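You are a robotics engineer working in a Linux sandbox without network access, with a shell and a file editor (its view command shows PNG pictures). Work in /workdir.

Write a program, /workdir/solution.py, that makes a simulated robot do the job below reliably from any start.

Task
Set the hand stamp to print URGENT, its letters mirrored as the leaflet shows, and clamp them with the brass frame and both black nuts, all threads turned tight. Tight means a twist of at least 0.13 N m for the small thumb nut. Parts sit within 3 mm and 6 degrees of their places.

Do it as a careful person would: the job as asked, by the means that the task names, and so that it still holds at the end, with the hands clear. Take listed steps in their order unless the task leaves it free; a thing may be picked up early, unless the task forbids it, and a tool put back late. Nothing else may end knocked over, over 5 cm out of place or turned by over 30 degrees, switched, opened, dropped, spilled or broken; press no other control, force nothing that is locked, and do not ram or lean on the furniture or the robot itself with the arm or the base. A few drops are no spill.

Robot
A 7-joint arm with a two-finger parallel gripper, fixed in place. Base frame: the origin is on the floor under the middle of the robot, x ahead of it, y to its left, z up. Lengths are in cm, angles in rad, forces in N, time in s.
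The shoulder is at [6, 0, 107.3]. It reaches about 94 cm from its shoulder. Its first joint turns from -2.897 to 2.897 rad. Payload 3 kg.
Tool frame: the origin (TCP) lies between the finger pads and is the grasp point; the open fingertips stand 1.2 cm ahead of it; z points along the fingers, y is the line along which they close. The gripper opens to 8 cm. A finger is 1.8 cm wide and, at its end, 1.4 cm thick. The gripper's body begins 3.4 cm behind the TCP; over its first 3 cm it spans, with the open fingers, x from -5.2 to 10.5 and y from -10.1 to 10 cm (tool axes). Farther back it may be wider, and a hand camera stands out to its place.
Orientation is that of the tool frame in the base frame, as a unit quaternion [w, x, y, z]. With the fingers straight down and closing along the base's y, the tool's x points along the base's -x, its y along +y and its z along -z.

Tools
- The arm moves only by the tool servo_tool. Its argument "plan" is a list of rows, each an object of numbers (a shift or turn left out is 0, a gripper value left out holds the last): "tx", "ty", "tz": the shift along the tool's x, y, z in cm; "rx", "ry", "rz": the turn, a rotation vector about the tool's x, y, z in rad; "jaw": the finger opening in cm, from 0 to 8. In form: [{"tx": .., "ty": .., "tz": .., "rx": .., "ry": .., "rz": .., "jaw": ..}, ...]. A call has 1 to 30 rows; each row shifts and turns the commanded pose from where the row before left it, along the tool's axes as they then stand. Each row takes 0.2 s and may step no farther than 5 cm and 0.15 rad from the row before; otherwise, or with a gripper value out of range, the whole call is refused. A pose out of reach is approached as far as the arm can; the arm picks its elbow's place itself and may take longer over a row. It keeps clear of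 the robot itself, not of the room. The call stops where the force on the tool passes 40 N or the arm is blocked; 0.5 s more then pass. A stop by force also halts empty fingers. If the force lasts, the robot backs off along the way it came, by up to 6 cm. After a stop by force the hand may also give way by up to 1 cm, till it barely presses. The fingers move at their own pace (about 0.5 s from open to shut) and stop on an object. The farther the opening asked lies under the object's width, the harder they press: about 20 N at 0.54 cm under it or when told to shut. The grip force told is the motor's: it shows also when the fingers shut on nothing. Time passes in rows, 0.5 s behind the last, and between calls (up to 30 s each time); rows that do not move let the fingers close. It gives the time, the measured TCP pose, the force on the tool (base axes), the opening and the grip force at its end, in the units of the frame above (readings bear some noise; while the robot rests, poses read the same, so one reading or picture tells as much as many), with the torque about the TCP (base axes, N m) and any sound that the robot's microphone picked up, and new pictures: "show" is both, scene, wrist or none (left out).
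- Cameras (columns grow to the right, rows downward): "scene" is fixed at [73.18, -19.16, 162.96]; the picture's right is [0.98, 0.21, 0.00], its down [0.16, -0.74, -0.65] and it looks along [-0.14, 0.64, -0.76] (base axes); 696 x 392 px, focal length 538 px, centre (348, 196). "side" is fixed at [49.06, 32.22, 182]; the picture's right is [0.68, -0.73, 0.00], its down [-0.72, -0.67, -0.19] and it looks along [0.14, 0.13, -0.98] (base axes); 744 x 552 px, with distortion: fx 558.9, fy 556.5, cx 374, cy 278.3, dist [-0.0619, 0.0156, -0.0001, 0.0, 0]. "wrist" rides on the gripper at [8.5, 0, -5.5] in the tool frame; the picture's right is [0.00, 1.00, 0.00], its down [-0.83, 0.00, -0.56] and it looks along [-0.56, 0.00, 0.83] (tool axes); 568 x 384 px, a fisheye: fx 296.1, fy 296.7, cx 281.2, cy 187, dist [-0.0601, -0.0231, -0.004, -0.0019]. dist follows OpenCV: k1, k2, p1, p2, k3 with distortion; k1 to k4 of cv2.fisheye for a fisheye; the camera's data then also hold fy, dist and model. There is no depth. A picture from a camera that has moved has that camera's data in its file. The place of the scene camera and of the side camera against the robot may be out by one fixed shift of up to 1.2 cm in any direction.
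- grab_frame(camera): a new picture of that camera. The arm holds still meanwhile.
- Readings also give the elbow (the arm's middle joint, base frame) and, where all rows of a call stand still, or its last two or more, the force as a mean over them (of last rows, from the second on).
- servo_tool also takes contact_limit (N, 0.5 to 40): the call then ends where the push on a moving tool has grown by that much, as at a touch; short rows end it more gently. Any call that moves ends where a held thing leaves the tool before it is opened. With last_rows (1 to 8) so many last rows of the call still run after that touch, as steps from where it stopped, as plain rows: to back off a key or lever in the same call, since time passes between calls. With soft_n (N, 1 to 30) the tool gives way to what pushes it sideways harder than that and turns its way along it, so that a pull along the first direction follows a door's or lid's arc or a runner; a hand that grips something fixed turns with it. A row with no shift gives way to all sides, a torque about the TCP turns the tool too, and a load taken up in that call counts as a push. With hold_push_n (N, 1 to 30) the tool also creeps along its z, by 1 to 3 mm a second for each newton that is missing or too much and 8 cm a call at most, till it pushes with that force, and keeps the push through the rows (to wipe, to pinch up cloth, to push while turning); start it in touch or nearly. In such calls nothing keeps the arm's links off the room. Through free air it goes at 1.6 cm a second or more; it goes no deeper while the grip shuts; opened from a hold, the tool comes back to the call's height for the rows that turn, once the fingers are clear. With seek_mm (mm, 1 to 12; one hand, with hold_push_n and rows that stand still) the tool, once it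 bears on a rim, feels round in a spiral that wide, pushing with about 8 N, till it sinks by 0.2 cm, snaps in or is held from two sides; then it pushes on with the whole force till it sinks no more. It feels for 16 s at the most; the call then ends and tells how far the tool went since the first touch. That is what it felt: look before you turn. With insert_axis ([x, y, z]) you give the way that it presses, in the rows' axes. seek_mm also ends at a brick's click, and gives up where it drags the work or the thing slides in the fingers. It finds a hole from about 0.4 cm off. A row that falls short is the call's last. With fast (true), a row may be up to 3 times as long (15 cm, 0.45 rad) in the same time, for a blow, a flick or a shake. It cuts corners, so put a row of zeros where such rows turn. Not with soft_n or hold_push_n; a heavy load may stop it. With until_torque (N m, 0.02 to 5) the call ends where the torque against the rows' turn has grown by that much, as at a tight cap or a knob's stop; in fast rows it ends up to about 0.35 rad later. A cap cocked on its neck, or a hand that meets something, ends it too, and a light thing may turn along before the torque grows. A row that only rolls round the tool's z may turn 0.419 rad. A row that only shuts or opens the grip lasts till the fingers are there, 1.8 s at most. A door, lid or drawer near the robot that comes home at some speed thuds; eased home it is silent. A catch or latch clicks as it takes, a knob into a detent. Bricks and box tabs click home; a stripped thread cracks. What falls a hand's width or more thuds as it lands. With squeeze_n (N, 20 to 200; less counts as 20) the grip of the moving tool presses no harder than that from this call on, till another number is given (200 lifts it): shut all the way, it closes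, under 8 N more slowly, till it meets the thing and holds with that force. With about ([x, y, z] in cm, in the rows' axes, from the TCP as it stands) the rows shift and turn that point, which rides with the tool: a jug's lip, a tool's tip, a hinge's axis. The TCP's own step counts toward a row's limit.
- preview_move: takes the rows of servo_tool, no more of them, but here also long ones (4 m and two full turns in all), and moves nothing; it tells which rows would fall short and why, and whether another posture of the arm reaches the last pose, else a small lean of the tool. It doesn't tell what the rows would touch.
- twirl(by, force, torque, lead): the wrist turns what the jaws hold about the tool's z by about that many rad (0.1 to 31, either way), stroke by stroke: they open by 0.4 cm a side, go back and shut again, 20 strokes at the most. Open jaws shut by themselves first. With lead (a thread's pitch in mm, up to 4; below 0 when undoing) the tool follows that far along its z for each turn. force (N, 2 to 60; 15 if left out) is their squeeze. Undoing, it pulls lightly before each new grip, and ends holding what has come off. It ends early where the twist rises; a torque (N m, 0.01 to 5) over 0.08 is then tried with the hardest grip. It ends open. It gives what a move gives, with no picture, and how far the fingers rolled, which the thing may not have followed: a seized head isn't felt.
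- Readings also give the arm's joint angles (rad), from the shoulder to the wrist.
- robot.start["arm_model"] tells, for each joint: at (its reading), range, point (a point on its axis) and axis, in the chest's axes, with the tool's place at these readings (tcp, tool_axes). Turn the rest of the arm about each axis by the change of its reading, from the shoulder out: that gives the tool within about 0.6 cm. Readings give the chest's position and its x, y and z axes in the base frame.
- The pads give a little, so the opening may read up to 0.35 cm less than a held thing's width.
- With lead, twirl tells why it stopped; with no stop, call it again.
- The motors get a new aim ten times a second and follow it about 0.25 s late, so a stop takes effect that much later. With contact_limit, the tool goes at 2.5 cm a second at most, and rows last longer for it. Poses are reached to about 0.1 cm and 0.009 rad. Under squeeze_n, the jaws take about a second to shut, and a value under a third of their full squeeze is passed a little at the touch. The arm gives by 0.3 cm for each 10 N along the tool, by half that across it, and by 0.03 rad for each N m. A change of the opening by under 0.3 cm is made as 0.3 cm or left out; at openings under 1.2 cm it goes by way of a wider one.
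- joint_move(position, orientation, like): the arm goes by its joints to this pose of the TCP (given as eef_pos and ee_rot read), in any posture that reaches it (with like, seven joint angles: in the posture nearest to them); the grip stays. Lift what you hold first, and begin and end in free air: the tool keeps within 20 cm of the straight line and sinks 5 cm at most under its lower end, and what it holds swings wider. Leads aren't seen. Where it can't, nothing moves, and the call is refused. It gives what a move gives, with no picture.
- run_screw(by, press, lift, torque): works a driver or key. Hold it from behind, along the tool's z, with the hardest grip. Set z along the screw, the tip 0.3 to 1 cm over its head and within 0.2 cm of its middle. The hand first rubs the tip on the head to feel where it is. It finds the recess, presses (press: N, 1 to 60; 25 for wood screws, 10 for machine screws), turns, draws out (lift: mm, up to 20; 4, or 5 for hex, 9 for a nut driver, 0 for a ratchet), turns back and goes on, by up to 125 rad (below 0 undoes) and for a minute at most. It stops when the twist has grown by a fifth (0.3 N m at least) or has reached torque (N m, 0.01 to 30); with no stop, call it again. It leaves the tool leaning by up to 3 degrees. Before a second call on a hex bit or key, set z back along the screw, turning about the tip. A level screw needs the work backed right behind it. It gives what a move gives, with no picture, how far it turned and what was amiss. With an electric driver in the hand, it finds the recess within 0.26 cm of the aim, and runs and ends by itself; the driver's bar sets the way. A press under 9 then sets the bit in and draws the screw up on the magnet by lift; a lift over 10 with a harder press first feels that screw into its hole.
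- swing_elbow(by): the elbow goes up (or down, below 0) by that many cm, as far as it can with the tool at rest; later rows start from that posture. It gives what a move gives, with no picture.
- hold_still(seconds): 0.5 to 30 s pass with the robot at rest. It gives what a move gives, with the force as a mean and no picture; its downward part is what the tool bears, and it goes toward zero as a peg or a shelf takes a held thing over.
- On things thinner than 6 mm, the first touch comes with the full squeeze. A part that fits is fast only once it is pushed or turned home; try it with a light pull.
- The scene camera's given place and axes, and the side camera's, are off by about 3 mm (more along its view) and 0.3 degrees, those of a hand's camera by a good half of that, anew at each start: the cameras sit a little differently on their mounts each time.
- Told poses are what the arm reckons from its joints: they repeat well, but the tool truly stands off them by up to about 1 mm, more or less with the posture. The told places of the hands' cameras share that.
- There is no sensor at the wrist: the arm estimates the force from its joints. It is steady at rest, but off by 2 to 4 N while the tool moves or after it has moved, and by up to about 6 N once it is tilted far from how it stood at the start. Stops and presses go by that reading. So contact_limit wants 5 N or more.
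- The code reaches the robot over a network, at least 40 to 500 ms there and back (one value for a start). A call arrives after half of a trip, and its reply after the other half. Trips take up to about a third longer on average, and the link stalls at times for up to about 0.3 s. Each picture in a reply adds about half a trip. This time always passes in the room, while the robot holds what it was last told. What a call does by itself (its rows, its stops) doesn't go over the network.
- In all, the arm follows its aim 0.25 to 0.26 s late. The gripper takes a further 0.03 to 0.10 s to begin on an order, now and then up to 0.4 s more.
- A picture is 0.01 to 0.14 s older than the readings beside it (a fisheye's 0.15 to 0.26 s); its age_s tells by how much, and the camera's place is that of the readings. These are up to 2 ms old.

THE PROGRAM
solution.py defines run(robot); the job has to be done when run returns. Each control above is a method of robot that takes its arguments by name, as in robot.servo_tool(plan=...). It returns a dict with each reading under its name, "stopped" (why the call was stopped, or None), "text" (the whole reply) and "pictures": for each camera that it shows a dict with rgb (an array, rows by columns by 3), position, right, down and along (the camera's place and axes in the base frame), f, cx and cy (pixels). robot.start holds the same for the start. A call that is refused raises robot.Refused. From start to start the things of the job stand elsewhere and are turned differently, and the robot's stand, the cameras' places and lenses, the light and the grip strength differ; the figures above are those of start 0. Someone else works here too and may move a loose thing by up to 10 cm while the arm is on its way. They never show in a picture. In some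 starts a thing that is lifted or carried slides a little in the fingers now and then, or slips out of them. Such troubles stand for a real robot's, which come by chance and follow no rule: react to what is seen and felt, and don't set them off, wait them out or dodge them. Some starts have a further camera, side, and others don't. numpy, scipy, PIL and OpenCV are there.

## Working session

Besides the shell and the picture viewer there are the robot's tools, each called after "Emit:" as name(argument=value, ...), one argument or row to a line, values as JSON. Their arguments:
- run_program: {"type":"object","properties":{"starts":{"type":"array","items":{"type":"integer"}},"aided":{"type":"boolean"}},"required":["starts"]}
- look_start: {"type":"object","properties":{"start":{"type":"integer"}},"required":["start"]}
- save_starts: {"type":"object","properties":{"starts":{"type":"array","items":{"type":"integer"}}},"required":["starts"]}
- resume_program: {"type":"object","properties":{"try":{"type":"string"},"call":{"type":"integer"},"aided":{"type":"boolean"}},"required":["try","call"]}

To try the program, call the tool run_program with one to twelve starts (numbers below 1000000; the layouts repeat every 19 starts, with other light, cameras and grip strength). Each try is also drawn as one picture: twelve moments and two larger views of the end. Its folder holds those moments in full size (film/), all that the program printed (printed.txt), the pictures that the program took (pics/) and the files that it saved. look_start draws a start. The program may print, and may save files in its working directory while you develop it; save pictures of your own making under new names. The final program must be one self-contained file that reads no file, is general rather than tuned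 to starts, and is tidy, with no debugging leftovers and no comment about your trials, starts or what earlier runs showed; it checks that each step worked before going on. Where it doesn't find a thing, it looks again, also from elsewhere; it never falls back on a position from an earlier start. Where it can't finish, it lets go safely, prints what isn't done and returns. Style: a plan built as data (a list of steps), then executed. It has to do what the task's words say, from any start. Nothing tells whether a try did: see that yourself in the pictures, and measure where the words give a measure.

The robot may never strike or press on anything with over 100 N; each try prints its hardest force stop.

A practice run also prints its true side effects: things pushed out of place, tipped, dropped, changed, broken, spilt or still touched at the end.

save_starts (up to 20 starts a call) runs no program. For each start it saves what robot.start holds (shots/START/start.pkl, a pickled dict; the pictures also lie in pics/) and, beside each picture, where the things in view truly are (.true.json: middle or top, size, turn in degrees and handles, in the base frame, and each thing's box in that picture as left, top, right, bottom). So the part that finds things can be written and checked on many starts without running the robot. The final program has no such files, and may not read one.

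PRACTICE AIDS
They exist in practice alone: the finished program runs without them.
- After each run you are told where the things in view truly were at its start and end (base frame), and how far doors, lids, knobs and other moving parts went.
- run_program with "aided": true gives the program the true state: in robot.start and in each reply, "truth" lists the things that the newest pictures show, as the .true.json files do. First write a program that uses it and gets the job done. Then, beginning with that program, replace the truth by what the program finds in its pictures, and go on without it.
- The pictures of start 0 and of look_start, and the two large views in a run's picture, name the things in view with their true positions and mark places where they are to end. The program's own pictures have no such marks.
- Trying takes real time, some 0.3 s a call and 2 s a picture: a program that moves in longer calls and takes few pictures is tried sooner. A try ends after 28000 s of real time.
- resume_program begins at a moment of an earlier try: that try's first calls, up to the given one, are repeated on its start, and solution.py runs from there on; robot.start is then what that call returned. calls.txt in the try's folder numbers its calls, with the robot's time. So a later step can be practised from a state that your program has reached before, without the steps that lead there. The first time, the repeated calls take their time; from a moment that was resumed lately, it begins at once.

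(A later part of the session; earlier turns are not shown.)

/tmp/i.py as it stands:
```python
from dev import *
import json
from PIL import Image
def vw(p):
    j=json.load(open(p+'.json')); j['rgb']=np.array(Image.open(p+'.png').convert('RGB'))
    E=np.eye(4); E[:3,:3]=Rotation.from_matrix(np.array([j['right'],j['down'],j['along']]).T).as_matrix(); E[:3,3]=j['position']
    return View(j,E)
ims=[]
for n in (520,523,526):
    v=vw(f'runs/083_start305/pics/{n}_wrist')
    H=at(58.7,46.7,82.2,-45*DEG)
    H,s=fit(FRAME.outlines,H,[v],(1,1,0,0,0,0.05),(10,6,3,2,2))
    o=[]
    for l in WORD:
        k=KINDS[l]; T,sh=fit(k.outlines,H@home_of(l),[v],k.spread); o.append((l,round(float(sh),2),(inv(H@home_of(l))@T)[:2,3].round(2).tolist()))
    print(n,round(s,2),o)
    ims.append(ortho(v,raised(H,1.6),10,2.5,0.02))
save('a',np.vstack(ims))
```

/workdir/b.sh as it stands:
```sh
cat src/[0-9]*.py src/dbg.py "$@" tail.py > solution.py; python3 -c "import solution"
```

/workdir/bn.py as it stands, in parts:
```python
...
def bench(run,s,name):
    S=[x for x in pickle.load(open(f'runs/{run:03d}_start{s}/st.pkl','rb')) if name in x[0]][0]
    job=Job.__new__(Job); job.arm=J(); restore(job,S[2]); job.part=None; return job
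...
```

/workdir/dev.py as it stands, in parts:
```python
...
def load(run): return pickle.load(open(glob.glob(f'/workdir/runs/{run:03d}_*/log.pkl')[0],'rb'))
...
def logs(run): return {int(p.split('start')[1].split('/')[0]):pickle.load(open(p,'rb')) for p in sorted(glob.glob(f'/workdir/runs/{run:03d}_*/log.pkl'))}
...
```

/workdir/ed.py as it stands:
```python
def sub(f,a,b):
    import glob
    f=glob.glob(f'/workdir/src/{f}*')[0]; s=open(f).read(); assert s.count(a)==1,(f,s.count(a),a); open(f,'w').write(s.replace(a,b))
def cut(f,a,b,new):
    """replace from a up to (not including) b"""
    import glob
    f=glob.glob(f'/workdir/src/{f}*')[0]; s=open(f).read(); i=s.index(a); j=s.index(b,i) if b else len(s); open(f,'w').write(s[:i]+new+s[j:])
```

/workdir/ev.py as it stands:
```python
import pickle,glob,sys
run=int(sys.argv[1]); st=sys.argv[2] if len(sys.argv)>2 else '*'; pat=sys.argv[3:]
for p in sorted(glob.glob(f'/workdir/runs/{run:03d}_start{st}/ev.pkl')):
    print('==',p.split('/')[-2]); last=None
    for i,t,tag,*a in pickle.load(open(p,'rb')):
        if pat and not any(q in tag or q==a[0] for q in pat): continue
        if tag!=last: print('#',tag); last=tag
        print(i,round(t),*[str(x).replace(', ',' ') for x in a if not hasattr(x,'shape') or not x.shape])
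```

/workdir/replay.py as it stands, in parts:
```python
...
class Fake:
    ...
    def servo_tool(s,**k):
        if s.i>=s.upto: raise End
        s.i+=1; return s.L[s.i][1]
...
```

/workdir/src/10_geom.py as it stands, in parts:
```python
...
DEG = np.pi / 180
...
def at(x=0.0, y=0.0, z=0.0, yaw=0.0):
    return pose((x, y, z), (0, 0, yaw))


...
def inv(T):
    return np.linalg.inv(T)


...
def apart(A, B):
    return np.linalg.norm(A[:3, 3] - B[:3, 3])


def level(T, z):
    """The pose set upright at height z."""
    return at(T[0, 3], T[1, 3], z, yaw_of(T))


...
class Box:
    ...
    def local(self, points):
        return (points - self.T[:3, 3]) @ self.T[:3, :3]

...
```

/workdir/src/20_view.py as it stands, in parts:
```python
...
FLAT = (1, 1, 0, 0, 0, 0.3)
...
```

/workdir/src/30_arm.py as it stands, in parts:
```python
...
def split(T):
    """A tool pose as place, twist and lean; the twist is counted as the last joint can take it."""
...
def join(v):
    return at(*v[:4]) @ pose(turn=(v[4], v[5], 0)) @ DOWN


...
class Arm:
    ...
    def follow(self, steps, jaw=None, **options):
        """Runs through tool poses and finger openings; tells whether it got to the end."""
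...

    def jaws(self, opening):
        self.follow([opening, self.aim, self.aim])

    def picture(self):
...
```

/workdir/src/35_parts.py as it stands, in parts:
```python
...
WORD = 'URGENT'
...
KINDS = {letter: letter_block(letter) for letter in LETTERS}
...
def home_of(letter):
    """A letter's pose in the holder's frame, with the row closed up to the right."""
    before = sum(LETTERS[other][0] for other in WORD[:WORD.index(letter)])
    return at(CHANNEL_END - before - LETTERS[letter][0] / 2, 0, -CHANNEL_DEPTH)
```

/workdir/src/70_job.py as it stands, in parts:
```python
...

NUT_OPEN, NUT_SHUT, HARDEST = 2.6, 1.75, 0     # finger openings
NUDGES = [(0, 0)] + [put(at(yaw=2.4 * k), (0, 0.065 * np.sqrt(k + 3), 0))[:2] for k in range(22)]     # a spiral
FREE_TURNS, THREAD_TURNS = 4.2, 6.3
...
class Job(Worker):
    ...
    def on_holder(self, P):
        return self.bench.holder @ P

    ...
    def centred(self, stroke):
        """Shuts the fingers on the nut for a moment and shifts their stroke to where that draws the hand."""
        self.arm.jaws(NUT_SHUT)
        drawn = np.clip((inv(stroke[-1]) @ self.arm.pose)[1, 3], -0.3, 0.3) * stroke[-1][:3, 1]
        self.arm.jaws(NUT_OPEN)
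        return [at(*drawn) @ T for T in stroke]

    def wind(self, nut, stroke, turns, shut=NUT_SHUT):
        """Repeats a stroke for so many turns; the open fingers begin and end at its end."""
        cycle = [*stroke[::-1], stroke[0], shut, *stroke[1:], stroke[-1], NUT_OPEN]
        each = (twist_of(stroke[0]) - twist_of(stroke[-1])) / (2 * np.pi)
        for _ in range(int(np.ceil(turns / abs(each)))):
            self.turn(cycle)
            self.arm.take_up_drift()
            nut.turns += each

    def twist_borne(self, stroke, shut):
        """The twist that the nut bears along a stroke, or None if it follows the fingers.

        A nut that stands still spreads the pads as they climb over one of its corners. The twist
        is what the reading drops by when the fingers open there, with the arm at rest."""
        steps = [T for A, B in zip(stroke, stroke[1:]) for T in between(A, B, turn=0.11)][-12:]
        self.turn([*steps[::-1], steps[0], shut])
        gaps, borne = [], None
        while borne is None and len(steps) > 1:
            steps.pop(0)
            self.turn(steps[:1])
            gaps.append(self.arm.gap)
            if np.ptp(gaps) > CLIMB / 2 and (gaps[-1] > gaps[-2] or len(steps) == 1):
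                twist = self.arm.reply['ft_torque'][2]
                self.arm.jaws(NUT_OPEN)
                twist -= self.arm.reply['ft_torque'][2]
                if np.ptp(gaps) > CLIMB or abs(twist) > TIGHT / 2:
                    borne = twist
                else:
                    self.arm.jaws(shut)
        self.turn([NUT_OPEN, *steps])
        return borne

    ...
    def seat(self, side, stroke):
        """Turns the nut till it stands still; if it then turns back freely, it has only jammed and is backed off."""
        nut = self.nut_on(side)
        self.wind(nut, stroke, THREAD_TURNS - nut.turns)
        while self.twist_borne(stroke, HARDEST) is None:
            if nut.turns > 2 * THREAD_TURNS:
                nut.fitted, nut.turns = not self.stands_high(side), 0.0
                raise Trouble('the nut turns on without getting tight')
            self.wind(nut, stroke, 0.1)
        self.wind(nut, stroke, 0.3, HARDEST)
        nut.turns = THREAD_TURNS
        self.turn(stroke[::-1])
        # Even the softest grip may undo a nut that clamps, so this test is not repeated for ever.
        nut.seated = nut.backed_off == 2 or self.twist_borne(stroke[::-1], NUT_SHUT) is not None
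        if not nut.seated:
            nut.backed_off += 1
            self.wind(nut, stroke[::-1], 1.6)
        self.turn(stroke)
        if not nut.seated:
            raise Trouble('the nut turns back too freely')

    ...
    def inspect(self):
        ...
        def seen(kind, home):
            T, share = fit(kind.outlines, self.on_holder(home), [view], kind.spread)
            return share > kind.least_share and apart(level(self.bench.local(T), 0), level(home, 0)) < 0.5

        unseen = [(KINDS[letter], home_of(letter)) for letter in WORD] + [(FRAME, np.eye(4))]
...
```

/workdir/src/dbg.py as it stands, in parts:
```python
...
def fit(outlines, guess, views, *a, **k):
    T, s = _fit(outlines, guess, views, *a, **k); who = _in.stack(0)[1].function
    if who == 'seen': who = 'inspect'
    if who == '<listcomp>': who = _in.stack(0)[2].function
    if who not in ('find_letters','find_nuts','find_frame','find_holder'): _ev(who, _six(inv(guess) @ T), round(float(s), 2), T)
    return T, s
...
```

```bash
cd /workdir && cat > /tmp/h.py <<'EOF'
from dev import *
import os
def herr(run,s,L):
    E=pickle.load(open(f'runs/{run:03d}_start{s}/ev.pkl','rb'))
    out=[]
    for i,t,tag,*a in E:
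        if a[0]=='follow_frame':
            tr=[th for th in L[i][1].get('truth',[]) if 'holder' in th['name'] and 'centre' in th]
            if tr:
                H=at(*tr[0]['centre'][:2],82.2,tr[0]['yaw']*DEG); d=inv(H)@a[3]
                out.append(f"{d[0,3]:+.2f},{d[1,3]:+.2f}({a[2]:.2f})")
    ins=[(a[1][0],a[1][1],a[2]) for i,t,tag,*a in E if a[0]=='inspect']
    print(run,s,' '.join(out),'| insp min',min([x[2] for x in ins[:6]],default=None),'dx',np.round(np.median([x[0] for x in ins[:4]]),2) if ins else None)
for run in (84,77,69):
    for s,L in logs(run).items(): herr(run,s,L)
EOF
python3 -c "exec(open('/tmp/h.py').read())"; python3 ev.py 84 305 inspect | cut -c1-120
```

```text
84 301 -0.00,-0.07(0.49) +0.05,-0.00(0.67) +0.10,+0.02(0.63) +0.09,-0.07(0.56) +0.20,-0.01(0.67) +0.06,-0.02(0.61) | insp min 0.95 dx -0.1
84 305 +0.04,-0.15(0.48) +0.03,-0.05(0.80) +0.10,-0.03(0.73) +0.15,+0.04(0.71) +0.12,+0.06(0.72) +0.06,-0.05(0.68) | insp min 1.0 dx -0.18
77 226 +0.03,+0.03(0.61) -0.06,+0.00(0.70) +0.00,-0.08(0.65) +0.10,+0.04(0.63) +0.11,-0.02(0.56) +0.09,+0.05(0.58) | insp min 0.99 dx -0.06
77 233 +0.04,-0.05(0.92) +0.05,-0.08(0.86) +0.11,-0.04(0.94) +0.18,-0.02(0.82) +0.11,-0.03(0.81) -0.00,-0.07(0.78) | insp min 1.0 dx -0.12
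77 234 +0.01,+0.04(0.74) +0.06,+0.02(0.85) +0.10,+0.07(0.91) +0.10,-0.08(0.53) +0.03,+0.06(0.84) +0.11,+0.02(0.88) | insp min 1.0 dx -0.2
77 235 -0.11,+0.03(0.57) -0.05,+0.03(0.81) -0.01,-0.05(0.73) +0.09,-0.02(0.66) -0.00,-0.09(0.70) -0.07,-0.10(0.63) | insp min 1.0 dx -0.08
77 236 +0.01,+0.00(0.82) +0.03,-0.04(0.87) +0.14,+0.07(0.93) +0.09,+0.03(0.78) +0.12,+0.06(0.82) -0.01,+0.08(0.75) | insp min 0.94 dx -0.12
77 237 +0.06,-0.08(0.65) +0.07,+0.04(0.88) +0.06,+0.07(0.84) -0.01,+0.05(0.71) +0.04,+0.02(0.72) +0.01,+0.03(0.73) | insp min 1.0 dx -0.07
77 239 -0.06,+0.07(0.79) -0.02,+0.06(0.77) +0.08,+0.04(0.84) +0.04,+0.10(0.85) +0.08,+0.06(0.81) +0.03,+0.05(0.79) | insp min 1.0 dx -0.02
77 240 -0.10,-0.11(0.60) +0.08,+0.00(0.71) +0.06,-0.06(0.76) +0.03,-0.16(0.56) +0.05,-0.08(0.70) +0.08,-0.05(0.75) | insp min 1.0 dx -0.12
77 241 -0.01,+0.01(0.52) -0.03,+0.03(0.85) -0.01,+0.16(0.84) -0.04,+0.08(0.80) +0.05,+0.08(0.71) +0.03,+0.02(0.77) | insp min 1.0 dx -0.14
77 242 +0.02,-0.06(0.60) +0.09,+0.02(0.85) +0.17,+0.07(0.84) +0.13,+0.01(0.90) +0.18,+0.04(0.85) +0.18,+0.00(0.83) | insp min 0.95 dx -0.22
77 243 +0.10,+0.10(0.81) +0.04,+0.01(0.75) +0.05,+0.04(0.71) -0.04,+0.11(0.80) +0.06,+0.02(0.82) +0.11,+0.03(0.75) | insp min 0.96 dx -0.04
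77 245  | insp min None dx None
69 222 -0.06,+0.08(0.39) -0.11,+0.09(0.56) -0.07,+0.00(0.52) -0.23,-0.04(0.46) -0.25,-0.08(0.41) -0.26,+0.03(0.63) +0.11,+0.06(0.64) +0.10,+0.03(0.60) | insp min 0.92 dx -0.22
69 223  | insp min None dx None
69 224 -0.04,-0.01(0.67) +0.00,+0.03(0.77) +0.01,+0.01(0.62) +0.15,-0.12(0.58) +0.17,-0.09(0.62) +0.13,-0.08(0.63) | insp min 0.98 dx -0.02
69 225 -0.03,-0.05(0.47) +0.01,-0.01(0.76) +0.11,+0.01(0.76) +0.02,+0.07(0.65) +0.07,+0.12(0.65) +0.10,+0.06(0.60) | insp min 0.98 dx -0.15
69 226  | insp min None dx None
69 227 -0.06,+0.05(0.67) -0.03,+0.12(0.93) -0.04,+0.17(0.89) -0.01,+0.19(0.76) -0.05,+0.13(0.70) +0.04,+0.11(0.67) | insp min 0.98 dx -0.11
69 228 +0.10,-0.07(0.66) +0.09,-0.04(0.70) +0.18,-0.03(0.66) +0.13,+0.00(0.62) +0.19,+0.08(0.66) +0.21,+0.07(0.70) | insp min 1.0 dx -0.12
69 229 +0.03,+0.04(0.47) +0.03,+0.06(0.59) +0.04,+0.05(0.61) +0.17,+0.04(0.57) +0.10,-0.01(0.57) +0.15,-0.00(0.62) | insp min 0.98 dx -0.17
69 230 -0.03,+0.06(0.82) -0.01,+0.07(0.93) +0.11,+0.05(0.93) +0.08,-0.01(0.86) +0.18,-0.02(0.77) +0.13,+0.05(0.73) | insp min 0.99 dx -0.15
69 231 +0.03,-0.09(0.47) -0.01,+0.03(0.83) +0.03,-0.02(0.76) +0.13,-0.01(0.72) +0.18,-0.04(0.68) +0.14,-0.09(0.63) | insp min 1.0 dx -0.12
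69 232 +0.10,+0.05(0.81) +0.06,-0.01(0.82) -0.02,+0.02(0.87) -0.04,-0.02(0.79) +0.09,+0.01(0.54) -0.05,+0.02(0.51) | insp min 0.99 dx -0.19
69 238 -0.01,+0.04(0.69) +0.07,+0.03(0.74) +0.03,-0.00(0.79) +0.09,+0.01(0.61) +0.09,-0.09(0.65) +0.15,-0.11(0.69) | insp min 1.0 dx -0.16
== 084_start305
# inspect the stamp
359 921 inspect [-0.18 -0.14 0.0 0.0 0.0 -0.18] 1.0
359 921 inspect [-0.18 -0.1 0.0 0.0 0.0 -0.47] 1.0
359 921 inspect [-0.16 -0.06 0.0 0.0 0.0 0.19] 1.0
359 921 inspect [-0.17 -0.05 0.0 0.0 0.0 -0.76] 1.0
359 921 inspect [-0.17 -0.05 0.0 0.0 0.0 -0.25] 1.0
359 921 inspect [-0.21 -0.05 0.0 0.0 0.0 -0.86] 1.0
359 921 inspect [0.01 -0.07 0.17 -0.01 -0.21 -0.2] 0.52
359 921 inspect [-0.17 -0.08 0.0 0.0 0.0 0.0] 0.75
359 921 inspect [0.0 0.0 0.0 0.0 0.0 0.0] 0.0
361 925 inspect [-0.1 -0.12 0.0 0.0 0.0 0.0] 0.89
```

```bash
cd /workdir && cat >> /tmp/i.py <<'EOF'
for n in (520,523):
    v=vw(f'runs/083_start305/pics/{n}_wrist')
    H=at(58.7,46.7,82.2,-45*DEG)
    H=fit(KINDS['G'].outlines,H@home_of('G'),[v],FLAT,(8,5,3,2))[0]@inv(home_of('G'))
    for R in ((5,3,2,2),(8,5,3,2,2),(10,6,3,2,2)):
        print(n,R,[(dx,dy,''.join(l for l in WORD if fit(KINDS[l].outlines,H@at(dx,dy)@home_of(l),[v],FLAT,R)[1]<0.6)) for dx in (-0.4,-0.3,0.2,0.3,0.4,0.5) for dy in (0,0.2)])
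EOF
python3 -c "exec(open('/tmp/i.py').read())" | tail -6
```

```text
520 (5, 3, 2, 2) [(-0.4, 0, 'UENT'), (-0.4, 0.2, 'URENT'), (-0.3, 0, 'E'), (-0.3, 0.2, 'EN'), (0.2, 0, ''), (0.2, 0.2, ''), (0.3, 0, 'R'), (0.3, 0.2, 'R'), (0.4, 0, 'RENT'), (0.4, 0.2, 'RGENT'), (0.5, 0, 'RGENT'), (0.5, 0.2, 'URGENT')]
520 (8, 5, 3, 2, 2) [(-0.4, 0, ''), (-0.4, 0.2, ''), (-0.3, 0, ''), (-0.3, 0.2, ''), (0.2, 0, ''), (0.2, 0.2, ''), (0.3, 0, ''), (0.3, 0.2, 'R'), (0.4, 0, 'R'), (0.4, 0.2, 'R'), (0.5, 0, 'RGEN'), (0.5, 0.2, 'RGE')]
520 (10, 6, 3, 2, 2) [(-0.4, 0, ''), (-0.4, 0.2, ''), (-0.3, 0, ''), (-0.3, 0.2, ''), (0.2, 0, ''), (0.2, 0.2, ''), (0.3, 0, ''), (0.3, 0.2, ''), (0.4, 0, ''), (0.4, 0.2, 'R'), (0.5, 0, 'R'), (0.5, 0.2, 'R')]
523 (5, 3, 2, 2) [(-0.4, 0, 'UE'), (-0.4, 0.2, 'UREN'), (-0.3, 0, ''), (-0.3, 0.2, ''), (0.2, 0, ''), (0.2, 0.2, ''), (0.3, 0, ''), (0.3, 0.2, 'R'), (0.4, 0, 'RE'), (0.4, 0.2, 'RGE'), (0.5, 0, 'RGEN'), (0.5, 0.2, 'RGEN')]
523 (8, 5, 3, 2, 2) [(-0.4, 0, ''), (-0.4, 0.2, ''), (-0.3, 0, ''), (-0.3, 0.2, ''), (0.2, 0, ''), (0.2, 0.2, ''), (0.3, 0, ''), (0.3, 0.2, ''), (0.4, 0, ''), (0.4, 0.2, 'R'), (0.5, 0, 'R'), (0.5, 0.2, 'R')]
523 (10, 6, 3, 2, 2) [(-0.4, 0, ''), (-0.4, 0.2, ''), (-0.3, 0, ''), (-0.3, 0.2, ''), (0.2, 0, ''), (0.2, 0.2, ''), (0.3, 0, ''), (0.3, 0.2, ''), (0.4, 0, ''), (0.4, 0.2, 'R'), (0.5, 0, 'R'), (0.5, 0.2, 'R')]
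```

```bash
cd /workdir && cat > /tmp/x.py <<'EOF'
from ed import *
sub('70', """            T, share = fit(kind.outlines, self.on_holder(home), [view], kind.spread)
            return share > kind.least_share and apart(level(self.bench.local(T), 0), level(home, 0)) < 0.5
""", """            fits = (fit(kind.outlines, self.on_holder(at(x) @ home), [view], kind.spread) for x in (0, -0.3, 0.3))
            found = (self.bench.local(T) for T, share in fits if share > kind.least_share)
            return any(apart(level(P, 0), level(home, 0)) < 0.6 for P in found)
""")
EOF
python3 -c "exec(open('/tmp/x.py').read())"; python3 - <<'EOF'
rows=[l.split() for l in open('/workdir/runs/083_start301/calls.txt') if l[0].isdigit()]
t=[float(r[1]) for r in rows]
print(' '.join(f"{rows[i][0]}:{t[i]-t[i-1]:.1f}{'P' if 'prev' in rows[i][3] else ''}" for i in range(235,330)))
print(t[235],t[330])
EOF
ls runs/083_start301/pics | grep png | tail -24 | tr '\n' ' '; ls runs/083_start301
```

```text
236:1.6 237:1.6 238:1.7 239:4.1 240:1.0 241:1.1 242:1.0 243:1.2 244:1.6 245:2.7 246:4.2 247:4.5 248:1.8 249:4.1 250:1.0 251:1.1 252:1.5 253:1.2 254:1.0 255:1.5 256:2.4 257:1.9 258:4.3 259:4.1 260:1.0 261:1.1 262:1.1 263:1.0 264:1.6 265:2.7 266:4.1 267:3.9 268:1.1 269:1.2 270:1.1 271:1.0 272:1.7 273:2.7 274:4.3 275:4.1 276:1.0 277:1.1 278:1.0 279:1.1 280:1.5 281:2.7 282:1.6 283:1.0 284:1.1P 285:3.5 286:1.1 287:2.7 288:1.6 289:1.1 290:1.8 291:0.3P 292:4.5 293:1.1 294:1.8 295:1.3 296:1.3 297:1.2 298:3.3 299:1.6 300:1.6 301:1.1 302:0.9P 303:1.3 304:1.1 305:1.9 306:1.7 307:1.6 308:1.7 309:4.1 310:3.9 311:4.1 312:4.3 313:4.3 314:4.4 315:4.2 316:4.2 317:4.3 318:4.1 319:4.2 320:4.1 321:4.6 322:4.1 323:4.4 324:4.1 325:4.5 326:4.1 327:4.2 328:1.6 329:0.7P 330:2.3
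509.8 733.1
155_wrist.png 167_wrist.png 172_wrist.png 175_wrist.png 180_wrist.png 182_wrist.png 191_wrist.png 195_wrist.png 199_wrist.png 203_wrist.png 212_wrist.png 215_wrist.png 246_wrist.png 276_wrist.png 329_wrist.png 332_wrist.png 335_wrist.png 339_wrist.png 348_wrist.png 351_wrist.png 380_wrist.png 444_wrist.png 447_wrist.png 450_wrist.png calls.txt
film
film.png
pics
printed.txt
solution.py
```

```bash
cd /workdir && python3 - <<'EOF'
rows=[l.split() for l in open('/workdir/runs/083_start301/calls.txt') if l[0].isdigit()]
t=[float(r[1]) for r in rows]
print(' '.join(f"{rows[i][0]}:{t[i]-t[i-1]:.1f}{'P' if 'prev' in rows[i][3] else ''}" for i in range(175,240)))
EOF
```

```text
176:1.6 177:1.1 178:0.8P 179:3.9 180:1.0 181:2.1 182:1.7 183:1.4 184:1.4 185:4.0 186:4.3 187:4.2 188:4.3 189:4.3 190:4.1 191:4.0 192:4.2 193:4.2 194:4.2 195:4.1 196:4.3 197:4.0 198:4.0 199:4.5 200:4.2 201:4.7 202:4.2 203:4.0 204:1.6 205:0.8P 206:2.3 207:1.1 208:2.0 209:1.6 210:1.7 211:1.6 212:4.4 213:4.3 214:4.6 215:4.5 216:4.2 217:4.1 218:4.3 219:4.1 220:4.3 221:4.2 222:4.0 223:1.1 224:1.0 225:1.1 226:1.4 227:2.8 228:4.5 229:2.6 230:1.7 231:2.1 232:0.6P 233:2.2 234:1.1 235:2.0 236:1.6 237:1.6 238:1.7 239:4.1 240:1.0
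```

```bash
cd /workdir && cat > solution.py <<'EOF'
def run(robot):
    r = robot.start
    print({k: r[k] for k in ('time_s', 'eef_pos', 'ee_rot', 'ft_force', 'ft_torque', 'finger_gap', 'grasp_force', 'stopped', 'joint angles')})
    r = robot.servo_tool(plan=[{}], show='both')
    print([(t['name'], t['centre'], t['yaw'], t.get('tilt')) for t in r['truth'] if 'centre' in t and t['centre'][2] > 79 and t['centre'][2] < 85])
EOF
```

```text
(no output)
```

Emit:
resume_program(
  try="083_start301",
  call=229,
  aided=true,
)

```text
start 301: the program ran to its end; ended at 500 s after 1 calls; force stops 1, the hardest at 40 N; side effects: stamp nut1 is still touched; picture: runs/085_start301/film.png
truly, at the start (base frame, cm): letter u block middle [41.7, 33.5, 75.2], turned 128.0 degrees; letter r block middle [45.2, 64.0, 75.2], turned -49.0 degrees; letter g block middle [53.8, 26.9, 75.2], turned 35.0 degrees; letter e block middle [53.4, 16.9, 75.2], turned 142.0 degrees; letter n block middle [41.8, 67.5, 75.2], turned 75.0 degrees; letter t block middle [35.1, 49.1, 75.2], turned -12.0 degrees; brass frame middle [54.7, 34.7, 75.6], turned -43.0 degrees; small thumb nut middle [45.3, 30.7, 74.5], turned 73.0 degrees; small thumb nut middle [46.0, 46.3, 74.5], turned 109.0 degrees; frame rest middle [54.7, 34.7, 74.7], turned -43.0 degrees; letter c block middle [39.7, 46.6, 75.2], turned -49.0 degrees; stamp holder middle [55.2, 50.2, 79.5], turned -45.0 degrees; letter f block middle [30.3, 45.4, 75.2], turned -39.0 degrees; postcard middle [69.3, 11.3, 75.4], turned -45.0 degrees
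truly, at the end (base frame, cm): letter u block middle [58.2, 47.0, 82.6], turned -45.0 degrees; letter r block middle [57.0, 48.2, 82.6], turned -45.0 degrees; letter g block middle [55.7, 49.5, 82.6], turned -45.0 degrees; letter e block middle [54.5, 50.7, 82.6], turned -45.0 degrees; letter n block middle [53.3, 51.9, 82.6], turned 135.0 degrees; letter t block middle [52.0, 53.2, 82.6], turned -45.0 degrees; brass frame middle [55.2, 50.1, 82.4], turned -45.0 degrees; small thumb nut middle [45.3, 30.7, 74.5], turned 73.0 degrees; small thumb nut middle [49.5, 55.8, 83.1], turned 69.0 degrees; stamp holder middle [55.1, 50.2, 79.5], turned -45.0 degrees; letter c block middle [39.7, 46.6, 75.2], turned -49.0 degrees; stamp leaflet middle [62.5, 75.2, 87.3], turned -43.0 degrees; letter f block middle [30.3, 45.4, 75.2], turned -39.0 degrees; frame rest middle [54.7, 34.7, 74.7], turned -43.0 degrees; red tape gun middle [23.0, 70.2, 76.9], turned 55.0 degrees; sender label middle [78.1, 27.5, 80.5], turned 45.0 degrees
truly, parts that move: white carton right top flap turns from 90 (shut) to 0 (open) degrees: -0 at the start, -0 to -0 on the way, -0 at the end
{'time_s': 498.5, 'eef_pos': [49.6, 55.79, 84.03], 'ee_rot': [0.0, 0.999, -0.04, 0.0], 'ft_force': [-1.9, 0.7, 0.9], 'ft_torque': [-0.14, -0.24, -0.17], 'finger_gap': 2.03, 'grasp_force': 37.0, 'stopped': 'stopped in row 7: the force on the tool passed its limit at 40 N (the readings are from after the stop); the commanded pose is now the measured one', 'joint angles': [0.754, 0.78, 0.187, 1.529, -0.175, 0.848, -2.056]}
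[('letter u block', [58.2, 47.0, 82.6], -45.0, 0), ('letter r block', [57.0, 48.2, 82.6], -45.0, 0), ('letter g block', [55.7, 49.5, 82.6], -45.0, 0), ('letter e block', [54.5, 50.7, 82.6], -45.0, 0), ('letter n block', [53.3, 51.9, 82.6], 135.0, 0), ('letter t block', [52.0, 53.2, 82.6], -45.0, 0), ('brass frame', [55.2, 50.1, 82.4], -45.0, 0), ('small thumb nut', [49.5, 55.8, 83.1], 69.0, 0), ('stamp holder', [55.1, 50.2, 79.5], -45.0, 0), ('sender label', [78.1, 27.5, 80.5], 45.0, 0)]
```

```bash
cd /workdir && grep -n "NUT_SHUT\|HARDEST\|shut" src/70_job.py src/dbg.py && cat > /tmp/x.py <<'EOF'
from ed import *
sub('70', """NUT_OPEN, NUT_SHUT, HARDEST = 2.6, 1.75, 0     # finger openings
""", """NUT_OPEN = 2.6
SOFTEST, HARDEST = (1.75,), (1.75, 0)   # grips on a nut, as the finger openings to ask for in turn
""")
sub('70', "self.arm.jaws(NUT_SHUT)", "self.arm.jaws(*SOFTEST)")
sub('70', "def wind(self, nut, stroke, turns, shut=NUT_SHUT):", "def wind(self, nut, stroke, turns, shut=SOFTEST):")
sub('70', "stroke[0], shut, *stroke[1:]", "stroke[0], *shut, *stroke[1:]")
sub('70', "steps[0], shut])", "steps[0], *shut])")
sub('70', "self.arm.jaws(shut)", "self.arm.jaws(*shut)")
sub('70', "stroke[::-1], NUT_SHUT)", "stroke[::-1], SOFTEST)")
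sub('30', """    def jaws(self, opening):
        self.follow([opening, self.aim, self.aim])
""", """    def jaws(self, *openings):
        self.follow([*openings, self.aim, self.aim])
""")
EOF
python3 -c "exec(open('/tmp/x.py').read())"; grep -n "NUT_SHUT" src/*.py; sh b.sh
```

```text
src/70_job.py:5:NUT_OPEN, NUT_SHUT, HARDEST = 2.6, 1.75, 0     # finger openings
src/70_job.py:216:        self.arm.jaws(NUT_SHUT)
src/70_job.py:221:    def wind(self, nut, stroke, turns, shut=NUT_SHUT):
src/70_job.py:223:        cycle = [*stroke[::-1], stroke[0], shut, *stroke[1:], stroke[-1], NUT_OPEN]
src/70_job.py:230:    def twist_borne(self, stroke, shut):
src/70_job.py:236:        self.turn([*steps[::-1], steps[0], shut])
src/70_job.py:249:                    self.arm.jaws(shut)
src/70_job.py:276:        while self.twist_borne(stroke, HARDEST) is None:
src/70_job.py:281:        self.wind(nut, stroke, 0.3, HARDEST)
src/70_job.py:285:        nut.seated = nut.backed_off == 2 or self.twist_borne(stroke[::-1], NUT_SHUT) is not None
src/70_job.py:301:            self.wind(nut, stroke, 0.1, HARDEST)
src/70_job.py:302:            if (twist := self.twist_borne(stroke, HARDEST)) is not None:
```

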